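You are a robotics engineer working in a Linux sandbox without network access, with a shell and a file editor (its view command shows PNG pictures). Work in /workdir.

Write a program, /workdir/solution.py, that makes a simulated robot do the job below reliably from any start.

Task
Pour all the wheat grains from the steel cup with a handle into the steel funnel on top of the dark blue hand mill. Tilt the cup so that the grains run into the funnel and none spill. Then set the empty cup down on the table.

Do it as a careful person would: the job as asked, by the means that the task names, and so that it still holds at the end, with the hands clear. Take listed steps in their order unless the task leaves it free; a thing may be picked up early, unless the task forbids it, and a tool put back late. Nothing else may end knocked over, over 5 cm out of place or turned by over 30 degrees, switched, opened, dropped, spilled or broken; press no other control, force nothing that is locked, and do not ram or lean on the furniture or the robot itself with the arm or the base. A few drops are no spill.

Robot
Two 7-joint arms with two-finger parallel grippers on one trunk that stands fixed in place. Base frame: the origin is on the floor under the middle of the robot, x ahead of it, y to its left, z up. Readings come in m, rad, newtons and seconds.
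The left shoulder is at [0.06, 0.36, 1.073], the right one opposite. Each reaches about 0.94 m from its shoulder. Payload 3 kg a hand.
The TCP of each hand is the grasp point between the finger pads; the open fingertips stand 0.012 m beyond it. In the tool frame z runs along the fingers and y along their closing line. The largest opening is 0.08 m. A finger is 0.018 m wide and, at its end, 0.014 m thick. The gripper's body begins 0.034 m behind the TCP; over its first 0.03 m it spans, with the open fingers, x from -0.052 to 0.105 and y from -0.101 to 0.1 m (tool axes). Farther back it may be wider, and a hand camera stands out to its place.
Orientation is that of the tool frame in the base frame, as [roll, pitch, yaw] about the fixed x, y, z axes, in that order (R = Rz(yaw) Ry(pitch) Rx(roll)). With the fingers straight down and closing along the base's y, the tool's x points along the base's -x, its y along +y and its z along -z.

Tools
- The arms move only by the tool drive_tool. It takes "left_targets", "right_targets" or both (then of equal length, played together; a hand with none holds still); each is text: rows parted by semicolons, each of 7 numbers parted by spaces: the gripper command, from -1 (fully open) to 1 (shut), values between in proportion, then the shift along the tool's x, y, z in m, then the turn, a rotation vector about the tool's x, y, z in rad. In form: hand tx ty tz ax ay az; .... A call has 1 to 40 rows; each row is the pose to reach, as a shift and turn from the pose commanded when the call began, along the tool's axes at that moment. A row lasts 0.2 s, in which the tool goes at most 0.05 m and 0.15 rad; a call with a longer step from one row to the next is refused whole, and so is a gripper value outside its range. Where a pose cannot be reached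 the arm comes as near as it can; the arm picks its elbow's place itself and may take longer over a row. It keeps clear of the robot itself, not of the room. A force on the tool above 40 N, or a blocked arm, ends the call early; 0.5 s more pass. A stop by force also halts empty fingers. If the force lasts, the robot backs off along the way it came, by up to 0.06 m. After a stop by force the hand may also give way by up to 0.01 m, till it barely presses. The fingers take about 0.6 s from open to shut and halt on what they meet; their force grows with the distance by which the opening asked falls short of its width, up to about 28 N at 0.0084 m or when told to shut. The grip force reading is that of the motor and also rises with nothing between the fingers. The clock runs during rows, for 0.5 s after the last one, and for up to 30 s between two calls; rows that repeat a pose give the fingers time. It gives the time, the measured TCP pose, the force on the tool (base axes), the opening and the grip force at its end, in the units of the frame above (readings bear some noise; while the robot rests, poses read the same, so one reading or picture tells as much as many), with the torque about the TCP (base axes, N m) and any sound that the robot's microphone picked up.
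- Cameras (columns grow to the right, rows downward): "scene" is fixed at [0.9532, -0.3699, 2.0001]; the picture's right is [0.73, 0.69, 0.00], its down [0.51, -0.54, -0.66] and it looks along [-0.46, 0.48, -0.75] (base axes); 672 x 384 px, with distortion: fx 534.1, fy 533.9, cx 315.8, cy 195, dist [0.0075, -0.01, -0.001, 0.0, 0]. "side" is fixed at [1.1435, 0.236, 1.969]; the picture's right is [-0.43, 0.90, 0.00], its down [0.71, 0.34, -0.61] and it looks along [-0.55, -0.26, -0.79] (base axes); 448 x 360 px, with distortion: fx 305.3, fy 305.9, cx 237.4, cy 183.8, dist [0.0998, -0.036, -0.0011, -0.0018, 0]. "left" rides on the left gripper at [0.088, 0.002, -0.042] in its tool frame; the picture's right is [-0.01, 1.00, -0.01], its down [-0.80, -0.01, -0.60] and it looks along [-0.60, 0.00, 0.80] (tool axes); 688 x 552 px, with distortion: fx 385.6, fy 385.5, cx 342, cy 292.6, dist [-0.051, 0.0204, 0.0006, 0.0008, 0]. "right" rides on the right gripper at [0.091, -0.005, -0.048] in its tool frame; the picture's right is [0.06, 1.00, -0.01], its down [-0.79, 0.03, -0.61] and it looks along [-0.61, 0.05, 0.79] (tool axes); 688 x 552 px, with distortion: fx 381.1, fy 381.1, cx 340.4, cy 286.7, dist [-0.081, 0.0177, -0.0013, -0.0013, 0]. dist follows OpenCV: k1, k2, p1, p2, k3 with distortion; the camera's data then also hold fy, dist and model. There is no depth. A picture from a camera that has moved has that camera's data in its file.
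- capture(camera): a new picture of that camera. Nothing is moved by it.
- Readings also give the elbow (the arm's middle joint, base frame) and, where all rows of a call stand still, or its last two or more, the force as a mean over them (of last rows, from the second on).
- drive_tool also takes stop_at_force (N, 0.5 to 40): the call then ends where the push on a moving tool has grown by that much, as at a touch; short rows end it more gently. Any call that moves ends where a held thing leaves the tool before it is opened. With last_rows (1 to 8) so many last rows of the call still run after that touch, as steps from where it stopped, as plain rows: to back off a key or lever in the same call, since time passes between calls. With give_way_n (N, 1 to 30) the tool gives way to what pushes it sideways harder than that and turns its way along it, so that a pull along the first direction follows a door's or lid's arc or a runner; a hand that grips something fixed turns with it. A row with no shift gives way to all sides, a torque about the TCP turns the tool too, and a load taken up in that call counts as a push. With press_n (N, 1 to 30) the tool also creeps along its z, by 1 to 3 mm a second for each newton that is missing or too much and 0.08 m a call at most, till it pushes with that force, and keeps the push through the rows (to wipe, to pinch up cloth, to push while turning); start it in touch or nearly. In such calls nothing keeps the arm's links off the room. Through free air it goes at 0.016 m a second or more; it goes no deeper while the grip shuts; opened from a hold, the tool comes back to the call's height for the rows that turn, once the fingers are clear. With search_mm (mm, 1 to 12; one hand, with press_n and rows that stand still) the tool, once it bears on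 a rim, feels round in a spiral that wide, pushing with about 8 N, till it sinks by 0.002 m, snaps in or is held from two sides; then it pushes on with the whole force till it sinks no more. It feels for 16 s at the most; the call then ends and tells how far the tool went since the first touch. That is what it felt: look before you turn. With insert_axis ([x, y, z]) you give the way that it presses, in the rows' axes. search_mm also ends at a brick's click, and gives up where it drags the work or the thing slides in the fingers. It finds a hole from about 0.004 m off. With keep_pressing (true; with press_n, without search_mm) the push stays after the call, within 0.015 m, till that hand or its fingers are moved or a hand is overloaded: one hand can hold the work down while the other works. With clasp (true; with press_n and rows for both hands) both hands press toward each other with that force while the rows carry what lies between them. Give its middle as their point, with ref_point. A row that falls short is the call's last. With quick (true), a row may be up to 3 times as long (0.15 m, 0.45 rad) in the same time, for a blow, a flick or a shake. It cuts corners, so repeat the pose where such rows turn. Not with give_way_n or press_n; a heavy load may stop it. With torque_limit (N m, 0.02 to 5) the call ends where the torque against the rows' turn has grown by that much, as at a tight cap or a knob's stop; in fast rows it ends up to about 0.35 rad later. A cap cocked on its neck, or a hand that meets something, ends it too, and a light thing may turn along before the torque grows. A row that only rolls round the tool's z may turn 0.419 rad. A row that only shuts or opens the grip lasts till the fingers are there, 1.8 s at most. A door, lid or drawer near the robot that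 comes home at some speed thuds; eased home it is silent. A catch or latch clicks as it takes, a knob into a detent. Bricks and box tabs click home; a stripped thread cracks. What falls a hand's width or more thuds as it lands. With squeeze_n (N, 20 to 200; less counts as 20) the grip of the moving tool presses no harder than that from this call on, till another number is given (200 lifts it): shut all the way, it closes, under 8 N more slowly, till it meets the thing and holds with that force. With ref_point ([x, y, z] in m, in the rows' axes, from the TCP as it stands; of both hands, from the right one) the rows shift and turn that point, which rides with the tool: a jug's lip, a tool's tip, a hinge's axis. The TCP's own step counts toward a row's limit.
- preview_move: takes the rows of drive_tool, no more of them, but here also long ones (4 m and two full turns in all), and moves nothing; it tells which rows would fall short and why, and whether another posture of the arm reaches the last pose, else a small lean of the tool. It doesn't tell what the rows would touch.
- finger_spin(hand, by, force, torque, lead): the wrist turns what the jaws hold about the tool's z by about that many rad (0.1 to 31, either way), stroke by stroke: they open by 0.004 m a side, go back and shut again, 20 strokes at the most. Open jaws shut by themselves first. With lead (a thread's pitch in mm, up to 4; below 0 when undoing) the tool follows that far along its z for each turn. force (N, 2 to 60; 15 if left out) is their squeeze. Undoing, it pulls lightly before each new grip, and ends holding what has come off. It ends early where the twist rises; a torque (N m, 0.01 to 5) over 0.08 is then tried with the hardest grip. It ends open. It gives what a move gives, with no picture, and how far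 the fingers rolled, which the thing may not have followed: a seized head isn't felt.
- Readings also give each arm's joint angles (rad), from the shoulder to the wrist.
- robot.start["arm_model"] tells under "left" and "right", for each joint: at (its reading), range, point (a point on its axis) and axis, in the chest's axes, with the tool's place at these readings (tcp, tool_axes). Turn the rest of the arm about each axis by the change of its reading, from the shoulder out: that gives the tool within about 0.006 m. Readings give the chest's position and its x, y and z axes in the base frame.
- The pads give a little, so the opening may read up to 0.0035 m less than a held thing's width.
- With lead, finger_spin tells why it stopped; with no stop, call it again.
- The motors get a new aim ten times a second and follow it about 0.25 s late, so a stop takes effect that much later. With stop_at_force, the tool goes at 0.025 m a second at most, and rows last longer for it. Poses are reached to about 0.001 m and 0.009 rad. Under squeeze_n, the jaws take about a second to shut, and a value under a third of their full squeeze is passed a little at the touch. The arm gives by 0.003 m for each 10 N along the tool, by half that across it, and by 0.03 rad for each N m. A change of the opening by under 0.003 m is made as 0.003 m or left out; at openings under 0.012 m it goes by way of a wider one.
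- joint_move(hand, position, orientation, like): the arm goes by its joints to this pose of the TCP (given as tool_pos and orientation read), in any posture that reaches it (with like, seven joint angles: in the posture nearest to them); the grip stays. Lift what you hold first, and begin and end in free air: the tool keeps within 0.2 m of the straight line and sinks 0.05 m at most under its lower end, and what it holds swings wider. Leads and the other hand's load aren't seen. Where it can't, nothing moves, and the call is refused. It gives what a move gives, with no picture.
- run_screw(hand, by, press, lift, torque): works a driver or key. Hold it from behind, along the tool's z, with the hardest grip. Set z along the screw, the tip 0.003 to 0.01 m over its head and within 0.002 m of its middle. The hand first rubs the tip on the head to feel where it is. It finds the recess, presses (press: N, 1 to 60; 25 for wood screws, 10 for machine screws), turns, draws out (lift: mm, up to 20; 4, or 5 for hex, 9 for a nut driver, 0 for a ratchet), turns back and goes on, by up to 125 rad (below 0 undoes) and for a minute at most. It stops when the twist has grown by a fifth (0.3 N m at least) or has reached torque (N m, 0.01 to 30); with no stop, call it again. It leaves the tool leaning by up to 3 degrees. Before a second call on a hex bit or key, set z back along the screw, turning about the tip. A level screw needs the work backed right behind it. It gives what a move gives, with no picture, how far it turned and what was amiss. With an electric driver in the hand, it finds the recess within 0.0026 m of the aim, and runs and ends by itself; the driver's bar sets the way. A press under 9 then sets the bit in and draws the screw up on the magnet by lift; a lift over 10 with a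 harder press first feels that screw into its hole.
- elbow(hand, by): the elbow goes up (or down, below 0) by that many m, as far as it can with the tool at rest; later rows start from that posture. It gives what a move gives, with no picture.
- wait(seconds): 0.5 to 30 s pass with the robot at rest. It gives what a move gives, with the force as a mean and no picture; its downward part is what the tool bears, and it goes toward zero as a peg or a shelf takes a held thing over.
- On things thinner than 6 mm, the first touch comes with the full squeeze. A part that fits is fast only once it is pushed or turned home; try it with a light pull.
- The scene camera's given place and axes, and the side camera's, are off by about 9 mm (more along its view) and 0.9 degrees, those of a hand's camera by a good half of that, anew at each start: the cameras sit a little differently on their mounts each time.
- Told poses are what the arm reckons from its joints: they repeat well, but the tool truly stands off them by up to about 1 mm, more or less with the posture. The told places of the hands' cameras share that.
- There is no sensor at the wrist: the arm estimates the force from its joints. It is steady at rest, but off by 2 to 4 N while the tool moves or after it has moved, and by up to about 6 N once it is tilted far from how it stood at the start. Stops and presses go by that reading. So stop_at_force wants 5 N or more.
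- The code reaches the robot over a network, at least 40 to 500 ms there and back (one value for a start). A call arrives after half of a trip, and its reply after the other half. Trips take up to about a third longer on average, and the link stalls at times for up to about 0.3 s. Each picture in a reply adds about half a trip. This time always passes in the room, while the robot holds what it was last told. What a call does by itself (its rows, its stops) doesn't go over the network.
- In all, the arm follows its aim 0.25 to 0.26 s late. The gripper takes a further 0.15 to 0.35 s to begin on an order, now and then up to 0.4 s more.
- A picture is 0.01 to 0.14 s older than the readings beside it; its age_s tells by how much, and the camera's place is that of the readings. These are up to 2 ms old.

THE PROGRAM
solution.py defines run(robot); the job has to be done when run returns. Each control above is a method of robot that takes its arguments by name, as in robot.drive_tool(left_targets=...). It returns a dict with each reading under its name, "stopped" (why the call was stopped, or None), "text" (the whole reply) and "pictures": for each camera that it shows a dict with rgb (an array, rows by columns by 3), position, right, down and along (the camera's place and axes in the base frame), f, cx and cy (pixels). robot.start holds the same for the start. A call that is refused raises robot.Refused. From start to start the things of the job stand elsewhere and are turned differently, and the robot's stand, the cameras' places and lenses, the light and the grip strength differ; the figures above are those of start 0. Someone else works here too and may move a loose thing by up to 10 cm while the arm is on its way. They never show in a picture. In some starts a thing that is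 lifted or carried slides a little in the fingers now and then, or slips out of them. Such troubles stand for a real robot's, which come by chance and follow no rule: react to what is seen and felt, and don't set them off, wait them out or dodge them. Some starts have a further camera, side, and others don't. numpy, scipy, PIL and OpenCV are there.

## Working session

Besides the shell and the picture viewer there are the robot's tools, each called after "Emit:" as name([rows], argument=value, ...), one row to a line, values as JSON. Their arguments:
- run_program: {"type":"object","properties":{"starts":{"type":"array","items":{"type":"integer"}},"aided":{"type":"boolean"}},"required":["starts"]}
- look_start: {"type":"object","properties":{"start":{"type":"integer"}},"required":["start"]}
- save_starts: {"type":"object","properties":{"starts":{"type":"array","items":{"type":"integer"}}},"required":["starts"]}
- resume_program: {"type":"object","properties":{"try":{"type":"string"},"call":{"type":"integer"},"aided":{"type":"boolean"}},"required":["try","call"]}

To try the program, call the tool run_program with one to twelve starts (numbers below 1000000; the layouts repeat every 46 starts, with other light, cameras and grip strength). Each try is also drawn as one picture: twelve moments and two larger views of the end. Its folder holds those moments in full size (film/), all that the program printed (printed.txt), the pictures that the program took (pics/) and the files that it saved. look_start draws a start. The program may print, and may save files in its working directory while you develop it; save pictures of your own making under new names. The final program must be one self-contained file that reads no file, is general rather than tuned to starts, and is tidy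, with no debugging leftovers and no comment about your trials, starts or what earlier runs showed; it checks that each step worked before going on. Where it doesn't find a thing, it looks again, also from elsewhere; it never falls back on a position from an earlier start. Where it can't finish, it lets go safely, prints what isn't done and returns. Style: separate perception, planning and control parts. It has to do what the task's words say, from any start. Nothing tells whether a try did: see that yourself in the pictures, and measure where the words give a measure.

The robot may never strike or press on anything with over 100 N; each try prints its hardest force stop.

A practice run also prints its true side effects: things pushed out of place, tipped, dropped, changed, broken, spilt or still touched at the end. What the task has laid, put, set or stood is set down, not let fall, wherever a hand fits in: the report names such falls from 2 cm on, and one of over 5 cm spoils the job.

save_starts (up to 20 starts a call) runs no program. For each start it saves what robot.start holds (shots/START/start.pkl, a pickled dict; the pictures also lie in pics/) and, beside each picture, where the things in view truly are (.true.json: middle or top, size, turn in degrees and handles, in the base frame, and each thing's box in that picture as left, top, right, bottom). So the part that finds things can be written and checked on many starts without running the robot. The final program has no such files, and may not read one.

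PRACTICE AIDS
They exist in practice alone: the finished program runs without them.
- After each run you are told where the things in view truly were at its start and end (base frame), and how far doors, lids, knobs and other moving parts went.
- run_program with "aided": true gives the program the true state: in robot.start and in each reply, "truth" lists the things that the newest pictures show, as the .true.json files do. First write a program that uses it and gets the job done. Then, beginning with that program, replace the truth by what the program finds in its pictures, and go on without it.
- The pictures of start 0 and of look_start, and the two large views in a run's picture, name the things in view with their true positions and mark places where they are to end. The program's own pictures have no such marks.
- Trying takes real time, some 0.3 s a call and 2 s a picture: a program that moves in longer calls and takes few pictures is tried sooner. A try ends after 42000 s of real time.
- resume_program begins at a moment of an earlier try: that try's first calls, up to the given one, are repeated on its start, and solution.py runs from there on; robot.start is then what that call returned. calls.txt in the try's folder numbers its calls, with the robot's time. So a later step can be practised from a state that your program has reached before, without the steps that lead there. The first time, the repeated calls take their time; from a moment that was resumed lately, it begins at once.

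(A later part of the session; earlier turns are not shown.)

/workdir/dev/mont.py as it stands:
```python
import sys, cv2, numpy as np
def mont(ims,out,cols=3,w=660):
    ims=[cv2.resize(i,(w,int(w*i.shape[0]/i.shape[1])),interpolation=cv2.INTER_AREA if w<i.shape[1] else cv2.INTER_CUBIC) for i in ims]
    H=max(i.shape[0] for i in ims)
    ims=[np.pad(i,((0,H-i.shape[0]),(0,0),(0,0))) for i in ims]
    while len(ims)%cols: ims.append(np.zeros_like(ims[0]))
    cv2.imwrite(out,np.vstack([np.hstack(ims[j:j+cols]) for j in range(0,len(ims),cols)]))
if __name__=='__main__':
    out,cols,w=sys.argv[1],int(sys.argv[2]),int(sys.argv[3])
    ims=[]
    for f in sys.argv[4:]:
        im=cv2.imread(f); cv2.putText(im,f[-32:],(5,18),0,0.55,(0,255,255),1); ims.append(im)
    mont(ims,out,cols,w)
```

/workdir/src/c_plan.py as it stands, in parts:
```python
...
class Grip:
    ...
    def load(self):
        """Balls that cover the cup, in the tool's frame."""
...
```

```bash
cd /workdir && ls -la . src dev viz runs && cat src/a_head.py
```

```text
.:
total 44
drwxr-xr-x  9 agent agent 4096 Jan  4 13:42 .
drwxr-xr-x 22 root  root  4096 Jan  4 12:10 ..
drwxr-xr-x  2 agent agent 4096 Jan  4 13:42 dev
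drwxr-xr-x  2 agent agent 4096 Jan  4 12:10 pics
drwxr-xr-x 18 agent agent 4096 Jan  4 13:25 runs
drwxr-xr-x 36 agent agent 4096 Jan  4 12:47 shots
-rw-r--r--  1 agent agent 7263 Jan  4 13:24 solution.py
drwxr-xr-x  2 agent agent 4096 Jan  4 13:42 src
drwxr-xr-x  3 agent agent 4096 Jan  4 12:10 start0
drwxr-xr-x  2 agent agent 4096 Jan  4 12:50 viz

dev:
total 60
drwxr-xr-x 2 agent agent 4096 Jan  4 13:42 .
drwxr-xr-x 9 agent agent 4096 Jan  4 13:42 ..
-rw-r--r-- 1 agent agent  917 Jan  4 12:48 base.py
-rw-r--r-- 1 agent agent 1138 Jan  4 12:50 cam.py
-rw-r--r-- 1 agent agent 1557 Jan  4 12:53 drv.py
-rw-r--r-- 1 agent agent 1152 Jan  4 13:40 fing.py
-rw-r--r-- 1 agent agent 1638 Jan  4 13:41 fing2.py
-rw-r--r-- 1 agent agent 1595 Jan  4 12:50 geo.py
-rw-r--r-- 1 agent agent 3859 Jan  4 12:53 kin.py
-rw-r--r-- 1 agent agent  663 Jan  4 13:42 lib.py
-rw-r--r-- 1 agent agent 1330 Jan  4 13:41 lip.py
-rw-r--r-- 1 agent agent  689 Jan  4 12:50 mont.py
-rw-r--r-- 1 agent agent 1211 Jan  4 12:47 overview.py
-rw-r--r-- 1 agent agent  986 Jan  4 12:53 reach.py
-rw-r--r-- 1 agent agent  477 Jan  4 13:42 t_plan.py

runs:
total 72
drwxr-xr-x 18 agent agent 4096 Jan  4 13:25 .
drwxr-xr-x  9 agent agent 4096 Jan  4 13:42 ..
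drwxr-xr-x  4 agent agent 4096 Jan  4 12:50 003_start2
drwxr-xr-x  4 agent agent 4096 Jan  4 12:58 004_start1
drwxr-xr-x  4 agent agent 4096 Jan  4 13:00 004_start24
drwxr-xr-x  4 agent agent 4096 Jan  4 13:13 005_start1
drwxr-xr-x  4 agent agent 4096 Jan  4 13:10 005_start16
drwxr-xr-x  4 agent agent 4096 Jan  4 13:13 005_start21
drwxr-xr-x  4 agent agent 4096 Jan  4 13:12 005_start24
drwxr-xr-x  4 agent agent 4096 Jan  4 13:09 005_start27
drwxr-xr-x  4 agent agent 4096 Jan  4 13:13 005_start8
drwxr-xr-x  4 agent agent 4096 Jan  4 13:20 006_start1
drwxr-xr-x  4 agent agent 4096 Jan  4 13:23 006_start16
drwxr-xr-x  4 agent agent 4096 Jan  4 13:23 006_start24
drwxr-xr-x  4 agent agent 4096 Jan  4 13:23 006_start27
drwxr-xr-x  4 agent agent 4096 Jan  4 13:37 007_start1
drwxr-xr-x  4 agent agent 4096 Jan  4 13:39 007_start16
drwxr-xr-x  4 agent agent 4096 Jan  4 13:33 007_start27

src:
total 28
drwxr-xr-x 2 agent agent  4096 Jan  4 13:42 .
drwxr-xr-x 9 agent agent  4096 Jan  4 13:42 ..
-rw-r--r-- 1 agent agent  3526 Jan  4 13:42 a_head.py
-rw-r--r-- 1 agent agent 14477 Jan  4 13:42 c_plan.py

viz:
total 43092
drwxr-xr-x 2 agent agent    4096 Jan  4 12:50 .
drwxr-xr-x 9 agent agent    4096 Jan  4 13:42 ..
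-rw-r--r-- 1 agent agent 2931658 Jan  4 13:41 m.png
-rw-r--r-- 1 agent agent 3420755 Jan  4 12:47 ov_left_0.png
-rw-r--r-- 1 agent agent 3401556 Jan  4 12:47 ov_left_12.png
-rw-r--r-- 1 agent agent 2951608 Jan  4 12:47 ov_left_24.png
-rw-r--r-- 1 agent agent 3501705 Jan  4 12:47 ov_right_0.png
-rw-r--r-- 1 agent agent 3525554 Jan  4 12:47 ov_right_12.png
-rw-r--r-- 1 agent agent 2885656 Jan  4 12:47 ov_right_24.png
-rw-r--r-- 1 agent agent 3955188 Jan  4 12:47 ov_scene_0.png
-rw-r--r-- 1 agent agent 3950378 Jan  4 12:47 ov_scene_12.png
-rw-r--r-- 1 agent agent 3315564 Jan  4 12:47 ov_scene_24.png
-rw-r--r-- 1 agent agent 3613808 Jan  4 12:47 ov_side_0.png
-rw-r--r-- 1 agent agent 3575144 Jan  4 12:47 ov_side_12.png
-rw-r--r-- 1 agent agent 3064299 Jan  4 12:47 ov_side_24.png
"""Pour the wheat from the steel cup into the funnel of the hand mill and set the cup down.

The cup is wider than the jaws open, so it is pinched by its wall, on the side away from
the lip that the grains run over. Where no arm reaches both cup and funnel, one hand first
stands the cup on a bare spot from which it can be poured.

Poses are 4 x 4 matrices in the base frame. The frames of cup and funnel lie in the middle
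of their rims, with z along the axis and out of the mouth.
"""
from dataclasses import dataclass, replace
from itertools import product

import cv2
import numpy as np
from numpy.linalg import inv, norm
from scipy import ndimage
from scipy.optimize import least_squares
from scipy.spatial.transform import Rotation

DEG = np.pi / 180
UP = np.array([0.0, 0.0, 1.0])
HANDS = ("left", "right")

# Shapes of the things, in metres.
CUP_RADIUS = 0.0395
CUP_FOOT_RADIUS = 0.033
CUP_HEIGHT = 0.085
CUP_TAPER = 5 * DEG
HANDLE_LINE = np.array([[0.045, -0.010], [0.060, -0.011], [0.075, -0.012], [0.081, -0.024],
                        [0.081, -0.038], [0.080, -0.053], [0.060, -0.060]])  # radius, height
HANDLE_ROD = 0.006
FUNNEL_RADIUS = 0.075
FUNNEL_NECK = np.array([0.022, -0.092])  # radius, height
MILL_HEIGHT = 0.364
MILL_PARTS = {  # capsules (end, end, radius) in the funnel's frame, x away from the crank
    "column": ((0.0, 0, -0.10), (0.0, 0, -0.34), 0.032),
    "barrel": ((-0.04, 0, -0.154), (0.05, 0, -0.154), 0.042),
    "burr": ((0.055, 0, -0.154), (0.07, 0, -0.17), 0.065),
    "crank": ((-0.088, 0, -0.154), (-0.088, 0, -0.294), 0.018),
    "crank grip": ((-0.10, 0, -0.294), (-0.18, 0, -0.294), 0.018),
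}


class Trouble(Exception):
    """A step did not work out."""


# --------------------------------------------------------------------------------------
# Geometry
# --------------------------------------------------------------------------------------

def frame(axes, origin=(0, 0, 0)):
    pose = np.eye(4)
    pose[:3, :3], pose[:3, 3] = axes, origin
    return pose


def shift(x, y, z):
    return frame(np.eye(3), (x, y, z))


def turn(axis, angle):
    return frame(Rotation.from_euler(axis, angle).as_matrix())


def place(pose, points):
    """Points given in a pose's frame, in the frame that the pose is given in."""
    return np.asarray(points) @ np.swapaxes(pose[..., :3, :3], -1, -2) + pose[..., None, :3, 3]


def unit(vectors):
    return vectors / norm(vectors, axis=-1, keepdims=True)


def wrap(angle):
    return (angle + np.pi) % (2 * np.pi) - np.pi


def bearing(vector):
    return np.arctan2(vector[1], vector[0])


def tilt_of(pose):
    return np.arccos(np.clip(pose[2, 2], -1, 1))


def upright(pose):
    return shift(*pose[:3, 3]) @ turn("z", bearing(pose[:3, 0]))


def spokes(count):
    """Unit vectors spread evenly round the z axis."""
    angles = np.arange(count) * 2 * np.pi / count
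    return np.stack([np.cos(angles), np.sin(angles), 0 * angles], -1)


def lattice(xs, ys, zs):
    return np.stack(np.meshgrid(xs, ys, zs, indexing="ij"), -1)


def apart(a, b):
    """Distance and angle between two poses."""
    return norm(a[:3, 3] - b[:3, 3]), Rotation.from_matrix(a[:3, :3].T @ b[:3, :3]).magnitude()


def between(a, b, count):
    """So many poses on the straight way from a to b, without a."""
    spin = Rotation.from_matrix(a[:3, :3].T @ b[:3, :3]).as_rotvec()
    return [frame(a[:3, :3] @ Rotation.from_rotvec(spin * s).as_matrix(),
                  a[:3, 3] + s * (b[:3, 3] - a[:3, 3])) for s in np.arange(1, count + 1) / count]
```

```bash
cd /workdir && cat src/c_plan.py && cat dev/lib.py dev/t_plan.py
```

```text
# --------------------------------------------------------------------------------------
# Planning
# --------------------------------------------------------------------------------------

STANDOFF = 0.07  # the hand looks at the cup from so far behind the grip
LIFT = 0.11  # the foot of a carried cup clears bowls and the like
FULL_TILT = 125 * DEG
TILTS = np.array([0, 20, 35, 50, 65, 80, 95, 110, 125]) * DEG
LIP_ANGLE = 135 * DEG  # round the rim, from the fingers to the lip
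HAND_BALLS = np.array(  # x, y, z, radius in the tool's frame
    [[0, y, -0.052, 0.018] for y in np.linspace(-0.085, 0.085, 9)]
    + [[0, y, -0.080, 0.033] for y in np.linspace(-0.072, 0.072, 5)]
    + [[0.09, 0, -0.046, 0.024], [0.068, 0, -0.075, 0.015], [0.048, 0, -0.1, 0.015]]
    + [[-0.035, 0, -0.06, 0.025], [0, 0, -0.13, 0.065]]
    + [[0, 0, z, 0.052] for z in (-0.17, -0.21, -0.25)])


def funnel_distance(points):
    """Distance of points in the funnel's frame from the funnel, taken as solid."""
    out = np.hypot(points[..., 0], points[..., 1]) - FUNNEL_RADIUS
    height = points[..., 2]
    slope = unit(FUNNEL_NECK - [FUNNEL_RADIUS, 0])
    by_the_rim = (out > 0) & (out * slope[0] + height * slope[1] < 0)
    return np.where(by_the_rim, np.hypot(out, height),
                    np.maximum(height, height * slope[0] - out * slope[1]))


def mill_distance(mill, points):
    local = place(inv(mill), points)
    distance = funnel_distance(local)
    for first, second, radius in MILL_PARTS.values():
        line, offset = np.subtract(second, first), local - first
        share = np.clip(offset @ line / (line @ line), 0, 1)
        distance = np.minimum(distance, norm(offset - share[..., None] * line, axis=-1) - radius)
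    return distance


def table_height(mill):
    return mill[2, 3] - MILL_HEIGHT


@dataclass
class Grip:
    """A pinch on the cup's wall. The cup's frame has its x toward the handle."""
    tool: np.ndarray  # the tool's pose in the cup's frame
    side: int  # +1 where the fingers point anticlockwise round the rim, else -1

    @classmethod
    def at(cls, angle, side, pitch):
        """The pinch at this angle from the handle, the fingers pitched down, the camera above."""
        depth = np.interp(pitch, [35 * DEG, 70 * DEG], [0.005, 0.015])
        wall = turn("z", angle) @ shift(CUP_RADIUS, 0, 0) @ turn("y", CUP_TAPER) @ shift(0, 0, -depth)
        return cls(wall @ turn("z", -side * np.pi / 2) @ turn("y", -np.pi / 2 - pitch), side)

    def load(self):
        """Balls that cover the cup, in the tool's frame."""
        rim = np.c_[CUP_RADIUS * spokes(10), np.full(10, 0.003)]
        foot = np.c_[CUP_FOOT_RADIUS * spokes(10) - CUP_HEIGHT * UP, np.full(10, 0.002)]
        body = [[0, 0, -0.025, 0.038], [0, 0, -0.05, 0.036]]
        handle = [[radius, 0, height, HANDLE_ROD + 0.003] for radius, height in HANDLE_LINE[1:]]
        balls = np.vstack([rim, foot, body, handle])
        return np.c_[place(inv(self.tool), balls[:, :3]), balls[:, 3]]

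    def pouring(self, tilts):
        """Tool poses in the funnel's frame that pour along its x, and the heights of the lip.

        The lip comes in over the funnel while the tilt is still slight, and stays as low
        as cup and hand can go without touching the funnel.
        """
        lip = turn("z", bearing(self.tool[:3, 3]) + self.side * LIP_ANGLE) @ shift(CUP_RADIUS, 0, 0)
        short = np.interp(tilts, np.array([0, 20, 35, 50, 80, 125]) * DEG,
                          [0.11, 0.085, 0.06, 0.04, 0.024, 0.016])
        poses = np.array([shift(-gap, 0, 0) @ turn("y", tilt) @ inv(lip) @ self.tool
                          for gap, tilt in zip(short, tilts)])
        balls = np.vstack([HAND_BALLS, self.load()])
        levels = np.arange(0.022, 0.16, 0.003)
        centres = place(poses, balls[:, :3])[:, None] + levels[:, None, None] * UP
        clear = (funnel_distance(centres) - balls[:, 3]).min(-1) > 0.016
        clear[:, -1] = True
        heights = np.maximum(levels[clear.argmax(1)], np.interp(tilts, [35 * DEG, 65 * DEG], [0.06, 0]))
        poses[:, 2, 3] += heights
        return poses, heights


def grips():
    """All pinches that keep fingers and palm off the handle, each with a cost."""
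    pitch_costs = {60: 0.0, 50: 0.1, 70: 0.1, 85: 0.4, 38: 0.5}
    for degrees, side, pitch in product(range(45, 316, 15), (1, -1), pitch_costs):
        if degrees <= (270 if pitch < 70 else 300):
            yield Grip.at(-side * degrees * DEG, side, pitch * DEG), pitch_costs[pitch] + 0.1 * (degrees == 45)


class Arm:
    """Kinematics of one arm. Its methods work on whole batches of postures."""

    def __init__(self, start, name):
        model = start["arm_model"][name]
        chest = frame(np.transpose(start["chest axes"]), start["chest position"])
        self.name = name
        self.zero = np.array(model["at"])
        self.low, self.high = np.array(model["range"]).T
        self.low[3] = max(self.low[3], 0.5)  # the elbow is straight here
        self.points = place(chest, model["point"])
        self.axes = unit(np.array(model["axis"]) @ chest[:3, :3].T)
        self.cross = np.array([np.cross(np.eye(3), axis) for axis in self.axes])
        self.tool = chest @ frame(np.transpose(model["tool_axes"]), model["tcp"])
        self.shoulder = self.points[0]

    def forward(self, joints):
        """Tool poses, and a point on each joint's axis with that axis."""
        pose = np.tile(np.eye(4), (len(joints), 1, 1))
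        points, axes = [], []
        for point, axis, cross, angle in zip(self.points, self.axes, self.cross, (joints - self.zero).T):
            points.append(pose[:, :3, :3] @ point + pose[:, :3, 3])
            axes.append(pose[:, :3, :3] @ axis)
            angle = angle[:, None, None]
            pose[:, :3, :3] @= np.eye(3) + np.sin(angle) * cross + (1 - np.cos(angle)) * (cross @ cross)
            pose[:, :3, 3] = points[-1] - pose[:, :3, :3] @ point
        return pose @ self.tool, np.stack(points, 1), np.stack(axes, 1)

    def solve(self, goals, joints, steps=6):
        """Postures near the given ones that reach the goals, and by how much they miss."""
        middle, half = (self.low + self.high) / 2, (self.high - self.low) / 2
        for left in range(steps, -1, -1):
            tool, points, axes = self.forward(joints)
            spin = Rotation.from_matrix(goals[:, :3, :3] @ tool[:, :3, :3].transpose(0, 2, 1)).as_rotvec()
            error = np.c_[goals[:, :3, 3] - tool[:, :3, 3], 0.25 * spin][..., None]
            if left == 0:
                return joints, norm(error[..., 0], axis=1)
            rates = np.concatenate([np.cross(axes, tool[:, None, :3, 3] - points), 0.25 * axes], 2)
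            jacobian = rates.transpose(0, 2, 1)
            off = ((joints - middle) / half)[..., None]
            relax = -(0.04 * off + 0.2 * off ** 7) * (left > 2)
            push = np.linalg.solve(jacobian @ rates + 2e-4 * np.eye(6), error - jacobian @ relax)
            step = (rates @ push + relax)[..., 0]
            step /= np.maximum(1, np.abs(step).max(1, keepdims=True) / 0.4)
            joints = np.clip(joints + step, self.low, self.high)

    def slack(self, joints):
        return np.minimum(joints - self.low, self.high - joints).min(-1)

    def postures(self, goals):
        """For each goal, the elbow-up posture that stays farthest from the joints' ends."""
        found = [self.solve(goals, np.tile([0, 0.3, 0, 1.8, 0, 1.0, roll], (len(goals), 1)), 25)
                 for roll in (-2.6, -0.8, 1.0)]
        best = np.argmax([self.slack(joints) - 100 * miss for joints, miss in found], 0)
        return np.array([joints for joints, _ in found])[best, np.arange(len(goals))]

    def room(self, joints, mill, loads=None):
        """The least gap between the mill or the table's clutter and the arm with its load."""
        tool, points, axes = self.forward(joints)
        elbow, wrist = points[:, 3], points[:, 5]
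        links = np.stack([elbow + s * (wrist - elbow) for s in (0, 0.3, 0.55, 0.8, 1)]
                         + [wrist + s * axes[:, 5] for s in (-0.06, 0.06)], 1)
        hand = place(tool, HAND_BALLS[:, :3])
        table = table_height(mill)
        gaps = [mill_distance(mill, links) - 0.085, links[..., 2] - table - 0.11,
                mill_distance(mill, hand) - HAND_BALLS[:, 3], hand[..., 2] - HAND_BALLS[:, 3] - table - 0.02]
        if loads is not None:
            gaps.append(mill_distance(mill, place(tool, loads[..., :3])) - loads[..., 3])
        return np.concatenate(gaps, 1).min(1)

    def follow(self, paths, joints, mill, loads=None, berth=0.04):
        """Try paths of tool poses: the last postures, and each path's ease, from 0 to 1.

        Ease is 1 far from the joints' ends and with the whole berth kept from obstacles.
        It is below 0 for a path that can't be driven.
        """
        paths = np.asarray(paths)
        joints = np.broadcast_to(joints, (len(paths), 7)).copy()
        ease = np.ones(len(paths))
        for goals in paths.transpose(1, 0, 2, 3):
            live = np.flatnonzero(ease > 0)
            if not len(live):
                break
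            joints[live], miss = self.solve(goals[live], joints[live])
            room = self.room(joints[live], mill, None if loads is None else loads[live])
            now = np.minimum((self.slack(joints[live]) - 0.05) / 0.4, (room / berth - 0.35) / 0.65)
            ease[live] = np.where(miss < 0.003, np.minimum(ease[live], now), -1)
        return joints, ease


def carry(start, end, long_way=False, bulge=0.0, count=10):
    """Tool poses that take an upright cup from one pose to another, turning it about the vertical.

    The way bows out to its left by bulge, and keeps high for as long as it can.
    """
    spin = bearing((end[:3, :3] @ start[:3, :3].T)[:, 0])
    spin -= long_way * np.copysign(2 * np.pi, spin)
    way = end[:3, 3] - start[:3, 3]
    aside = np.cross(UP, way) / max(norm(way[:2]), 1e-6)
    poses = between(start, frame(turn("z", -spin)[:3, :3] @ end[:3, :3], end[:3, 3]), count)
    for pose, share in zip(poses, np.arange(1, count + 1) / count):
        pose[:3, :3] = turn("z", spin * share)[:3, :3] @ pose[:3, :3]
        pose[:3, 3] += (4 * bulge * aside + abs(way[2]) * UP) * share * (1 - share)
    return poses


@dataclass
class Pick:
    """One way to take the cup, and what is then done with it."""
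    arm: Arm
    grip: Grip
    cost: float
    ease: float
    ready: np.ndarray  # posture at the standoff
    lifted: np.ndarray  # posture after the lift
    spot: np.ndarray = None  # where the cup is to be stood, if it isn't poured from this grip

    def worth(self):
        return self.ease - self.cost


def pick_path(cup, grip):
    """Standoff, grip and lift."""
    hold, raised = cup @ grip.tool, shift(0, 0, LIFT) @ upright(cup) @ grip.tool
    return [hold @ shift(0, 0, -STANDOFF), hold] + between(hold, raised, 2)


def picks(arm, cup, mill):
    """The ways in which this arm can take and lift the cup, best first."""
    options = list(grips())
    paths = np.array([pick_path(cup, grip) for grip, _ in options])
    ready = arm.postures(paths[:, 0])
    lifted, ease = arm.follow(paths, ready, mill)
    found = [Pick(arm, *options[i], ease[i], ready[i], lifted[i]) for i in np.flatnonzero(ease > 0)]
    return sorted(found, key=Pick.worth, reverse=True)


def carries(arm, options, mill):
    """The best way for each (grip, posture, start, end): its path, last posture and ease."""
    styles = [(False, 0.0), (True, 0.0), (False, 0.1), (False, -0.1)]
    paths = np.array([carry(start, end, *style) for _, _, start, end in options for style in styles])
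    joints = np.repeat([option[1] for option in options], len(styles), 0)
    loads = np.repeat([option[0].load() for option in options], len(styles), 0)
    joints, ease = arm.follow(paths, joints, mill, loads, berth=0.03)
    best = (ease.reshape(-1, len(styles)) - [0, 0.1, 0.15, 0.15]).argmax(1) + len(styles) * np.arange(len(options))
    return paths[best], joints[best], ease[best]


def pour_frames(arm, grip_list, mill, keep):
    """For each grip, the easiest few ways to turn the funnel's frame for the pour."""
    frames = np.array([mill @ turn("z", heading) for heading in np.arange(0, 360, 15) * DEG])
    paths = np.concatenate([frames[:, None] @ grip.pouring(TILTS)[0] for grip in grip_list])
    _, ease = arm.follow(paths, arm.postures(paths[:, 0]), mill, berth=0.016)
    ease = ease.reshape(len(grip_list), -1)
    amid = ease + 0.1 * ndimage.uniform_filter1d(ease.clip(0), 5, mode="wrap")
    return [[frames[i] for i in np.argsort(-merit)[:keep] if row[i] > 0] for row, merit in zip(ease, amid)]


def best_pour(arm, holds, mill, keep=4):
    """The best pour from any of the holds (grip, posture, tool pose, worth), or None.

    Gives its worth, the hold's number, the carrying path and the frame to pour in.
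    """
    frames = pour_frames(arm, [hold[0] for hold in holds], mill, keep)
    pours = [hold[0].pouring(TILTS)[0] for hold in holds]
    options = [(i, funnel, rank) for i in range(len(holds)) for rank, funnel in enumerate(frames[i])]
    if not options:
        return None
    tilting = np.array([funnel @ pours[i] for i, funnel, _ in options])
    paths, joints, ease = carries(arm, [(*holds[i][:3], path[0]) for (i, _, _), path in zip(options, tilting)], mill)
    ease = np.minimum(ease, arm.follow(tilting, joints, mill, berth=0.016)[1])
    worth = np.where(ease > 0, ease + [holds[i][3] - 0.01 * rank for i, _, rank in options], -np.inf)
    best = worth.argmax()
    return (worth[best], options[best][0], paths[best], options[best][1]) if ease[best] > 0 else None


def plan_pour(arms, cup, mill):
    """The best pick that leads straight on to a pour, or None."""
    found = []
    for arm in arms:
        options = []
        for pick in picks(arm, cup, mill):
            drop = pick.grip.pouring(TILTS[-4:-1])[1].max()
            if drop < 0.06:
                options.append(replace(pick, cost=pick.cost + 10 * max(0, drop - 0.03)))
        options = sorted(options, key=Pick.worth, reverse=True)[:30]
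        holds = [(pick.grip, pick.lifted, pick_path(cup, pick.grip)[-1], pick.worth()) for pick in options]
        pour = best_pour(arm, holds, mill) if holds else None
        if pour:
            pick = options[pour[1]]
            found.append(replace(pick, ease=pour[0] + pick.cost - 1))
    return max(found, key=Pick.worth, default=None)


import sys,json,pickle,glob,time,os
sys.path.insert(0,'/workdir/dev')
from mont import mont
for f in sorted(glob.glob('/workdir/src/[a-d]_*.py')): exec(compile(open(f).read(),f,'exec'))
def cup_true(t):
    y=np.radians(t['yaw']); c=np.array(t['centre'])
    return shift(c[0]-0.0235*np.cos(y),c[1]-0.0235*np.sin(y),t['foot_top_z'][1])@turn('z',y)
def shot(i):
    s=pickle.load(open(f'/workdir/shots/{i}/start.pkl','rb'))
    T={t['name']:t for t in json.load(open(f'/workdir/shots/{i}/pics/000_left.true.json'))['things']}
    h=T["grain mill's hopper"]
    return s,cup_true(T['cup of wheat']),shift(*h['centre'][:2],h['foot_top_z'][1])@turn('z',h['yaw']*DEG)
from lib import *
for i in range(34):
    s,cup,mill=shot(i); print(i,cup[:2,3].round(2),round(bearing(cup[:3,0])/DEG),mill[:2,3],end=' ')
    for h in HANDS:
        a=Arm(s,h); t=time.time(); P=picks(a,cup,mill); p=plan_pour([a],cup,mill)
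        print('|',h[0],len(P),'%.2f'%P[0].worth() if P else '',('POUR ease %.2f cost %.2f side %d pitch %d'%(p.ease,p.cost,p.grip.side,round(np.arcsin(-p.grip.tool[2,2])/DEG))) if p else '-','%.1fs'%(time.time()-t),end=' ')
    print()
```

```bash
cd /workdir && cat dev/cam.py dev/mont.py dev/drv.py dev/fing2.py && cat solution.py
```

```text
import numpy as np, cv2, json
class Cam:
    def __init__(s,c):
        s.p=np.array(c['position'],float); R=np.array([c['right'],c['down'],c['along']],float)
        U,_,V=np.linalg.svd(R); s.R=U@V
        s.K=np.array([[c['f'],0,c['cx']],[0,c.get('fy',c['f']),c['cy']],[0,0,1.]]); s.d=np.array(c.get('dist',np.zeros(5)),float); s.rgb=c.get('rgb')
    def proj(s,P):
        P=np.asarray(P,float); sh=P.shape[:-1]
        q=(P.reshape(-1,3)-s.p)@s.R.T
        x,y=q[:,0]/q[:,2],q[:,1]/q[:,2]; r2=x*x+y*y; k1,k2,p1,p2,k3=s.d
        g=1+r2*(k1+r2*(k2+r2*k3))
        u=x*g+2*p1*x*y+p2*(r2+2*x*x); v=y*g+p1*(r2+2*y*y)+2*p2*x*y
        return np.stack([u*s.K[0,0]+s.K[0,2],v*s.K[1,1]+s.K[1,2]],-1).reshape(*sh,2)
    def ray(s,uv):
        n=cv2.undistortPoints(np.asarray(uv,float).reshape(-1,1,2),s.K,s.d).reshape(-1,2)
        d=np.c_[n,np.ones(len(n))]@s.R; return d/np.linalg.norm(d,axis=1,keepdims=True)
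    def sample(s,P):
        uv=s.proj(P).astype(np.float32); return cv2.remap(s.rgb,uv[...,0],uv[...,1],cv2.INTER_CUBIC)
def load(png):
    c=json.load(open(png[:-4]+'.json')); c['rgb']=cv2.imread(png)[:,:,::-1].copy(); return c
import sys, cv2, numpy as np
def mont(ims,out,cols=3,w=660):
    ims=[cv2.resize(i,(w,int(w*i.shape[0]/i.shape[1])),interpolation=cv2.INTER_AREA if w<i.shape[1] else cv2.INTER_CUBIC) for i in ims]
    H=max(i.shape[0] for i in ims)
    ims=[np.pad(i,((0,H-i.shape[0]),(0,0),(0,0))) for i in ims]
    while len(ims)%cols: ims.append(np.zeros_like(ims[0]))
    cv2.imwrite(out,np.vstack([np.hstack(ims[j:j+cols]) for j in range(0,len(ims),cols)]))
if __name__=='__main__':
    out,cols,w=sys.argv[1],int(sys.argv[2]),int(sys.argv[3])
    ims=[]
    for f in sys.argv[4:]:
        im=cv2.imread(f); cv2.putText(im,f[-32:],(5,18),0,0.55,(0,255,255),1); ims.append(im)
    mont(ims,out,cols,w)
class Hand:
    def __init__(s,robot,h):
        s.r=robot; s.h=h; s.last=robot.start; s.cmd=pose_of(s.last,h); s.g=-1
    def go(s,poses,step=0.04,rot=0.12,**kw):
        L=[]; A=s.cmd
        for B in poses:
            n=int(max(1,np.ceil(np.linalg.norm(B[:3,3]-A[:3,3])/step),np.ceil(Rot.from_matrix(A[:3,:3].T@B[:3,:3]).magnitude()/rot)))
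            L+=between(A,B,n); A=B
        for i in range(0,len(L),40):
            D=inv(s.cmd)@np.array(L[i:i+40])
            rows='; '.join(' '.join('%.5f'%v for v in [s.g,*d[:3,3],*Rot.from_matrix(d[:3,:3]).as_rotvec()]) for d in D)
            s.last=r=s.r.drive_tool(**{s.h+'_targets':rows},**kw)
            s.cmd=L[i:i+40][-1]; M=pose_of(r,s.h); E=inv(s.cmd)@M
            ex={k:v for k,v in r.items() if not k.startswith(('left_','right_','chest')) and k not in('text','truth','pictures') and 'allow' not in k}
            print(s.h,'err',(E[:3,3]*1000).round(1),round(Rot.from_matrix(E[:3,:3]).magnitude(),3),'gap',r[s.h+'_finger_gap'],r[s.h+'_finger_force'],'F',r[s.h+'_contact_force'],r[s.h+'_ft_torque'],r[s.h+'_joint angles'],ex)
            if r['stopped'] or np.linalg.norm(E[:3,3])>0.01: s.cmd=M; break
        return s.last
def snap(robot,tag,cams):
    for c in cams:
        k=robot.capture(camera=c)
        cv2.imwrite(f'{tag}_{c}.png',k['pictures'][c]['rgb'][:,:,::-1])
    print(tag,[(t['name'],t['centre'],t.get('yaw'),t.get('tilt'),{a:b for a,b in t.items() if a not in('name','centre','yaw','tilt','size','box')}) for t in k['truth'] if 'wheat' in t['name'] or 'hopper' in t['name']])
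import sys; sys.path.insert(0,'dev')
from kin import *; from cam import *; from mont import mont
ims=[]; O=[]
def grid(c,r,n): a=np.linspace(-r,r,n); return c+np.stack(np.meshgrid(a,a,a),-1).reshape(-1,3)
def pts(y,z): y,z=np.broadcast_arrays(y,z); return np.array([[0.009,s*a,b] for s in(-1,1) for a,b in zip(y,z)])
Z=np.linspace(-0.0055,0.011,12); Y=np.linspace(0.043,0.053,6)
for i in range(34):
    s=pickle.load(open(f'shots/{i}/start.pkl','rb'))
    for h in ['left','right']:
        c=Cam(s['pictures'][h]); T=pose_of(s,h); rgb=c.rgb
        c.p=(inv(T)@np.r_[c.p,1])[:3]; c.R=c.R@T[:3,:3]
        c.rgb=np.log(cv2.GaussianBlur(rgb.astype(np.float32),(0,0),1)+10)
        o=np.zeros(3)
        for r,n,d in [(0.015,25,0.001),(0.002,17,0.0004)]:
            g=grid(o,r,n)[:,None]
            A=(c.sample(g+pts(0.0503+d,Z))-c.sample(g+pts(0.0503-d,Z))).min(2).clip(-1,1)
            B=np.abs(c.sample(g+pts(Y,0.0115+d))-c.sample(g+pts(Y,0.0115-d))).max(2).clip(0,0.7)
            sc=A.mean(1)+0.5*B.mean(1); o=g[sc.argmax(),0]
        O.append(o); print(i,h,(o*1000).round(1),sc.max().round(2),A[sc.argmax()].mean().round(2),end=' | ')
        c.rgb=rgb; y,z=np.meshgrid(np.r_[np.arange(-0.1,-0.03,0.0005),np.arange(0.03,0.1,0.0005)],np.arange(0.02,-0.03,-0.0005))
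        ims.append(c.sample(np.stack([y*0+0.009,y,z],-1)+o)[:,:,::-1].copy())
    print()
print(np.mean(O,0)*1000,np.std(O,0)*1000)
m=cv2.resize(np.mean(ims,0).astype(np.uint8),None,fx=7,fy=7,interpolation=cv2.INTER_CUBIC); m[::70,::3]=255; m[::3,::70]=255
mont(ims,'viz/m.png',7,ims[0].shape[1]); a=cv2.imread('viz/m.png'); cv2.imwrite('viz/m.png',np.vstack([a,m]))
import numpy as np, cv2, pickle, os, time
from scipy.spatial.transform import Rotation as Rot
def frame(R=None,p=None):
    T=np.eye(4)
    if R is not None: T[:3,:3]=R
    if p is not None: T[:3,3]=p
    return T
def shift(*p): return frame(p=p)
def turn(ax,a): return frame(Rot.from_euler(ax,a).as_matrix())
inv=np.linalg.inv
def pose_of(r,h): return frame(Rot.from_euler('xyz',r[h+'_orientation']).as_matrix(),r[h+'_tool_pos'])
def between(A,B,n):
    w=Rot.from_matrix(A[:3,:3].T@B[:3,:3]).as_rotvec()
    return [frame(A[:3,:3]@Rot.from_rotvec(w*k/n).as_matrix(),A[:3,3]+(B[:3,3]-A[:3,3])*k/n) for k in range(1,n+1)]
class Arm:
    def __init__(s,start,h):
        m=start['arm_model'][h]; c=np.array(start['chest position'])
        s.at=np.array(m['at']); s.lo,s.hi=np.array(m['range']).T
        s.pt=np.array(m['point'])+c; ax=np.array(m['axis']); s.ax=ax/np.linalg.norm(ax,axis=1,keepdims=True)
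        s.tool=frame(Rot.from_matrix(np.array(m['tool_axes']).T).as_matrix(),np.array(m['tcp'])+c)
        s.K=np.array([np.cross(np.eye(3),a) for a in s.ax]); s.K2=s.K@s.K
    def fk(s,q):
        q=np.atleast_2d(q); n=len(q); d=q-s.at
        R=np.tile(np.eye(3),(n,1,1)); t=np.zeros((n,3)); P=np.empty((n,7,3)); A=np.empty((n,7,3))
        for i in range(7):
            P[:,i]=R@s.pt[i]+t; A[:,i]=R@s.ax[i]
            R=R@(np.eye(3)+np.sin(d[:,i])[:,None,None]*s.K[i]+(1-np.cos(d[:,i]))[:,None,None]*s.K2[i])
            t=P[:,i]-R@s.pt[i]
        T=np.tile(np.eye(4),(n,1,1)); T[:,:3,:3]=R; T[:,:3,3]=t
        return T@s.tool,P,A
    def ik(s,G,q,iters=6):
        q=q.copy(); mid=(s.lo+s.hi)/2; half=(s.hi-s.lo)/2
        for it in range(iters+1):
            T,P,A=s.fk(q)
            e=np.c_[G[:,:3,3]-T[:,:3,3],0.25*Rot.from_matrix(G[:,:3,:3]@T[:,:3,:3].transpose(0,2,1)).as_rotvec()]
            if it==iters: break
            J=np.concatenate([np.cross(A,T[:,None,:3,3]-P),0.25*A],2).transpose(0,2,1)
            x=(q-mid)/half; z=-(0.05*x+0.25*x**7)*(it<iters-2)
            y=np.linalg.solve(J@J.transpose(0,2,1)+2e-4*np.eye(6),(e-(J@z[...,None])[...,0])[...,None])
            dq=(J.transpose(0,2,1)@y)[...,0]+z
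            dq*=np.minimum(1,0.4/np.maximum(1e-9,np.abs(dq).max(1,keepdims=True)))
            q=np.clip(q+dq,s.lo,s.hi)
        return q,np.linalg.norm(e,axis=1),P,A
def grasp(pitch,r=0.073,u=-0.018):
    c,s=np.cos(pitch),np.sin(pitch)
    return frame(np.array([[-s,0,c],[0,1,0],[-c,0,-s]]).T,[r,0,u])
def cup_truth(t):
    y=np.radians(t['yaw']); c=np.array(t['centre'])
    return shift(c[0]-0.0235*np.cos(y),c[1]-0.0235*np.sin(y),t['foot_top_z'][1])@turn('z',y)
def pour_pose(hop,th,psi,lam):
    d=np.degrees(th)
    back=np.interp(d,[0,40,70,100,130],[0.05,0.035,0.028,0.02,0.015]); h=np.interp(d,[0,30,50,70,90,130],[0.11,0.09,0.062,0.042,0.03,0.035])
    return shift(*hop)@turn('z',psi)@shift(-back,0,h)@turn('y',th)@shift(-0.04,0,0)@turn('z',-lam)
def path(cup,hop,pitch,lam,psi,swing,tmax=125):
    G=grasp(pitch)
    ths=np.radians(np.linspace(0,tmax,11))
    pour=[pour_pose(hop,t,psi+swing*(min(1,t/np.radians(80))-1),lam) for t in ths]
    up=shift(0,0,pour[0][2,3]-cup[2,3])@cup
    return np.array([cup@G@shift(0,0,-0.07)]+[c@G for c in [cup]+between(cup,up,4)+between(up,pour[0],6)+pour[1:]])
def follow(arm,paths):
    n=len(paths); best=None
    for q7 in [-3,-1.5,1.5]:
        q0=np.tile([0,0.3,0,1.8,0,0.6,q7],(n,1)); q,e,P,A=arm.ik(paths[:,0],q0,30)
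        sc=np.minimum(q-arm.lo,arm.hi-q).min(1)-100*e
        if best is None: best=(q,sc)
        else: m=sc>best[1]+0.05; best[0][m]=q[m]; best[1][m]=sc[m]
    q=best[0]; Q=[];E=[];W=[]
    for k in range(paths.shape[1]):
        q,e,P,A=arm.ik(paths[:,k],q,6); Q.append(q);E.append(e);W.append(P[:,5])
    Q=np.array(Q).transpose(1,0,2); E=np.array(E).T
    M=np.minimum(Q-arm.lo,arm.hi-Q).min(2)-30*E
    return Q,M,np.array(W).transpose(1,0,2)
class Hand:
    def __init__(s,robot,h):
        s.r=robot; s.h=h; s.last=robot.start; s.cmd=pose_of(s.last,h); s.g=-1
    def go(s,poses,step=0.04,rot=0.12,**kw):
        L=[]; A=s.cmd
        for B in poses:
            n=int(max(1,np.ceil(np.linalg.norm(B[:3,3]-A[:3,3])/step),np.ceil(Rot.from_matrix(A[:3,:3].T@B[:3,:3]).magnitude()/rot)))
            L+=between(A,B,n); A=B
        for i in range(0,len(L),40):
            D=inv(s.cmd)@np.array(L[i:i+40])
            rows='; '.join(' '.join('%.5f'%v for v in [s.g,*d[:3,3],*Rot.from_matrix(d[:3,:3]).as_rotvec()]) for d in D)
            s.last=r=s.r.drive_tool(**{s.h+'_targets':rows},**kw)
            s.cmd=L[i:i+40][-1]; M=pose_of(r,s.h); E=inv(s.cmd)@M
            ex={k:v for k,v in r.items() if not k.startswith(('left_','right_','chest')) and k not in('text','truth','pictures') and 'allow' not in k}
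            print(s.h,'err',(E[:3,3]*1000).round(1),round(Rot.from_matrix(E[:3,:3]).magnitude(),3),'gap',r[s.h+'_finger_gap'],r[s.h+'_finger_force'],'F',r[s.h+'_contact_force'],r[s.h+'_ft_torque'],r[s.h+'_joint angles'],ex)
            if r['stopped'] or np.linalg.norm(E[:3,3])>0.01: s.cmd=M; break
        return s.last
def snap(robot,tag,cams):
    for c in cams:
        k=robot.capture(camera=c)
        cv2.imwrite(f'{tag}_{c}.png',k['pictures'][c]['rgb'][:,:,::-1])
    print(tag,[(t['name'],t['centre'],t.get('yaw'),t.get('tilt'),{a:b for a,b in t.items() if a not in('name','centre','yaw','tilt','size','box')}) for t in k['truth'] if 'wheat' in t['name'] or 'hopper' in t['name']])
def tr(robot):
    k=robot.capture(camera='left'); t=[t for t in k['truth'] if 'wheat' in t['name']]; return t[0]
def trr(r): 
    t=[t for t in r['truth'] if 'wheat' in t['name']]; return t[0] if t else None
def run(robot):
    import io,contextlib
    s=robot.start
    T={t['name']:t for t in s['truth']}
    cup=home=cup_truth(T['cup of wheat'])
    arm=Arm(s,'left'); H=Hand(robot,'left'); first=True; out=open('res.txt','w')
    with contextlib.redirect_stdout(open('log.txt','w')):
      for (r_,u,p) in [(0.055,-0.015,70),(0.038,-0.014,65),(0.038,-0.014,65),(0.038,-0.014,65)]*5:
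        G=grasp(np.radians(p),r_,u)
        if r_<0.04: G=shift(0,r_*(1 if home[1,0]>0 else -1),u)@grasp(np.radians(p),0,0)
        A=shift(0,0,0.12*first)@cup@G@shift(0,0,-0.07)
        if first:
            Q,M,W=follow(arm,A[None,None])
            robot.joint_move(hand='left',position=A[:3,3].tolist(),orientation=Rot.from_matrix(A[:3,:3]).as_euler('xyz').tolist(),like=Q[0,0].tolist()); H.cmd=A; first=False
        H.g=-0.2; H.go([cup@G@shift(0,0,-0.06)])
        cup=cup_truth(tr(robot)); H.go([cup@G@shift(0,0,-0.04),cup@G],0.01)
        H.g=1; r=H.go([cup@G]*2)
        r=H.go([shift(0,0,0.12)@cup@G],0.016)
        t=trr(r); lost=r['stopped']; h=r['left_tool_pos'][2]-(cup@G)[2,3]
        if not lost:
            r=H.go([shift(0,0,0.025)@home@G],0.025)
            r=H.go([shift(0,0,-0.005)@home@G],0.005,stop_at_force=6); H.cmd=pose_of(r,'left')
        else: robot.wait(seconds=2)
        H.g=-0.2; H.go([H.cmd]*2); r=H.go([H.cmd@shift(0,0,-0.06)]); t2=trr(r); c2=cup_truth(t2)
        print((r_,u,p),'LOST' if lost else 'held','h %.3f'%h,'tilt',t['tilt'],'final',t2['tilt'],'moved %.3f'%np.linalg.norm(c2[:2,3]-cup[:2,3]),r.get('sound'),file=out,flush=True)
        cup=c2
        if t2['tilt']>20: snap(robot,'tipped',['left','right']); break
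```

```bash
cd /workdir && python3 dev/mont.py viz/m.png 2 800 start0/pics/000_scene.png start0/pics/000_side.png start0/pics/000_left.png start0/pics/000_right.png && cat start0/pics/000_left.json && cat shots/0/pics/000_left.true.json && python3 -c "
import pickle
s=pickle.load(open('shots/0/start.pkl','rb'))
print(s.keys()); print(s['arm_model'])
"
```

```text
{"position": [0.2056, 0.1645, 1.5182], "right": [0.0092, 0.9999, 0.0055], "down": [0.7983, -0.0107, 0.6022], "along": [0.6022, -0.0011, -0.7983], "f": 385.6, "cx": 342.0, "cy": 292.6, "fy": 385.5, "dist": [-0.051, 0.0204, 0.0006, 0.0008, 0], "model": "radial", "age_s": 0.098}{"time_s": 0.0, "things": [{"name": "cup of wheat", "centre": [0.795, 0.213, 0.907], "size": [0.127, 0.076, 0.085], "yaw": -48.0, "tilt": 0, "foot_top_z": [0.864, 0.949], "box": [346, 304, 397, 356]}, {"name": "grain mill's hopper", "centre": [0.749, -0.159, 1.182], "size": [0.15, 0.143, 0.092], "yaw": 3.0, "tilt": 0, "foot_top_z": [1.136, 1.228], "box": [74, 401, 180, 481]}]}dict_keys(['stopped', 'text', 'time_s', 'left_tool_pos', 'left_orientation', 'left_contact_force', 'left_ft_torque', 'left_finger_gap', 'left_finger_force', 'left_joint angles', 'left_elbow', 'right_tool_pos', 'right_orientation', 'right_contact_force', 'right_ft_torque', 'right_finger_gap', 'right_finger_force', 'right_joint angles', 'right_elbow', 'chest position', 'chest axes', 'pictures', 'arm_model'])
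{'left': {'at': [0.54542, -0.41137, 0.08657, 1.37043, 0.04224, 2.18096, 0.64891], 'range': [[-2.86234, 2.86234], [-1.72788, 1.72788], [-2.86234, 2.86234], [0.10472, 3.03687], [-2.86234, 2.86234], [-0.57596, 3.12414], [-3.64774, 2.07694]], 'point': [[0.06, 0.36, 0.0], [0.06, 0.36, 0.0], [-0.048, 0.4255, 0.2896], [0.0127, 0.3804, 0.3225], [0.2237, 0.2159, 0.61], [0.2237, 0.2159, 0.61], [0.2938, 0.1627, 0.503]], 'axis': [[0.0, 0.0, -1.0], [0.5188, 0.8549, 0.0], [0.3419, -0.2074, -0.9166], [0.5846, 0.8106, 0.0346], [-0.653, 0.4954, -0.5728], [0.6044, 0.7966, -0.0001], [0.0002, -0.0001, 1.0]], 'slides': [False, False, False, False, False, False, False], 'tcp': [0.2938, 0.1627, 0.403], 'tool_axes': [[-1.0, 0.0002, 0.0002], [0.0002, 1.0, 0.0001], [-0.0002, 0.0001, -1.0]]}, 'right': {'at': [0.51225, -0.15464, 0.24644, 1.11841, 0.04608, 2.17259, 0.78173], 'range': [[-2.86234, 2.86234], [-1.72788, 1.72788], [-2.86234, 2.86234], [0.10472, 3.03687], [-2.86234, 2.86234], [-0.57596, 3.12414], [-3.64774, 2.07694]], 'point': [[0.06, -0.36, 0.0], [0.06, -0.36, 0.0], [0.0176, -0.3839, 0.3122], [0.0766, -0.3276, 0.3246], [0.2654, -0.1348, 0.61], [0.2654, -0.1348, 0.61], [0.3278, -0.0728, 0.503]], 'axis': [[0.0, 0.0, 1.0], [-0.4902, 0.8716, 0.0], [-0.1343, -0.0755, 0.9881], [-0.6855, 0.7271, -0.0376], [0.5849, 0.5807, 0.5664], [-0.7047, 0.7095, 0.0003], [0.0, 0.0004, -1.0]], 'slides': [False, False, False, False, False, False, False], 'tcp': [0.3278, -0.0727, 0.403], 'tool_axes': [[-1.0, -0.0003, 0.0], [-0.0003, 1.0, 0.0004], [0.0, 0.0004, -1.0]]}}
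```

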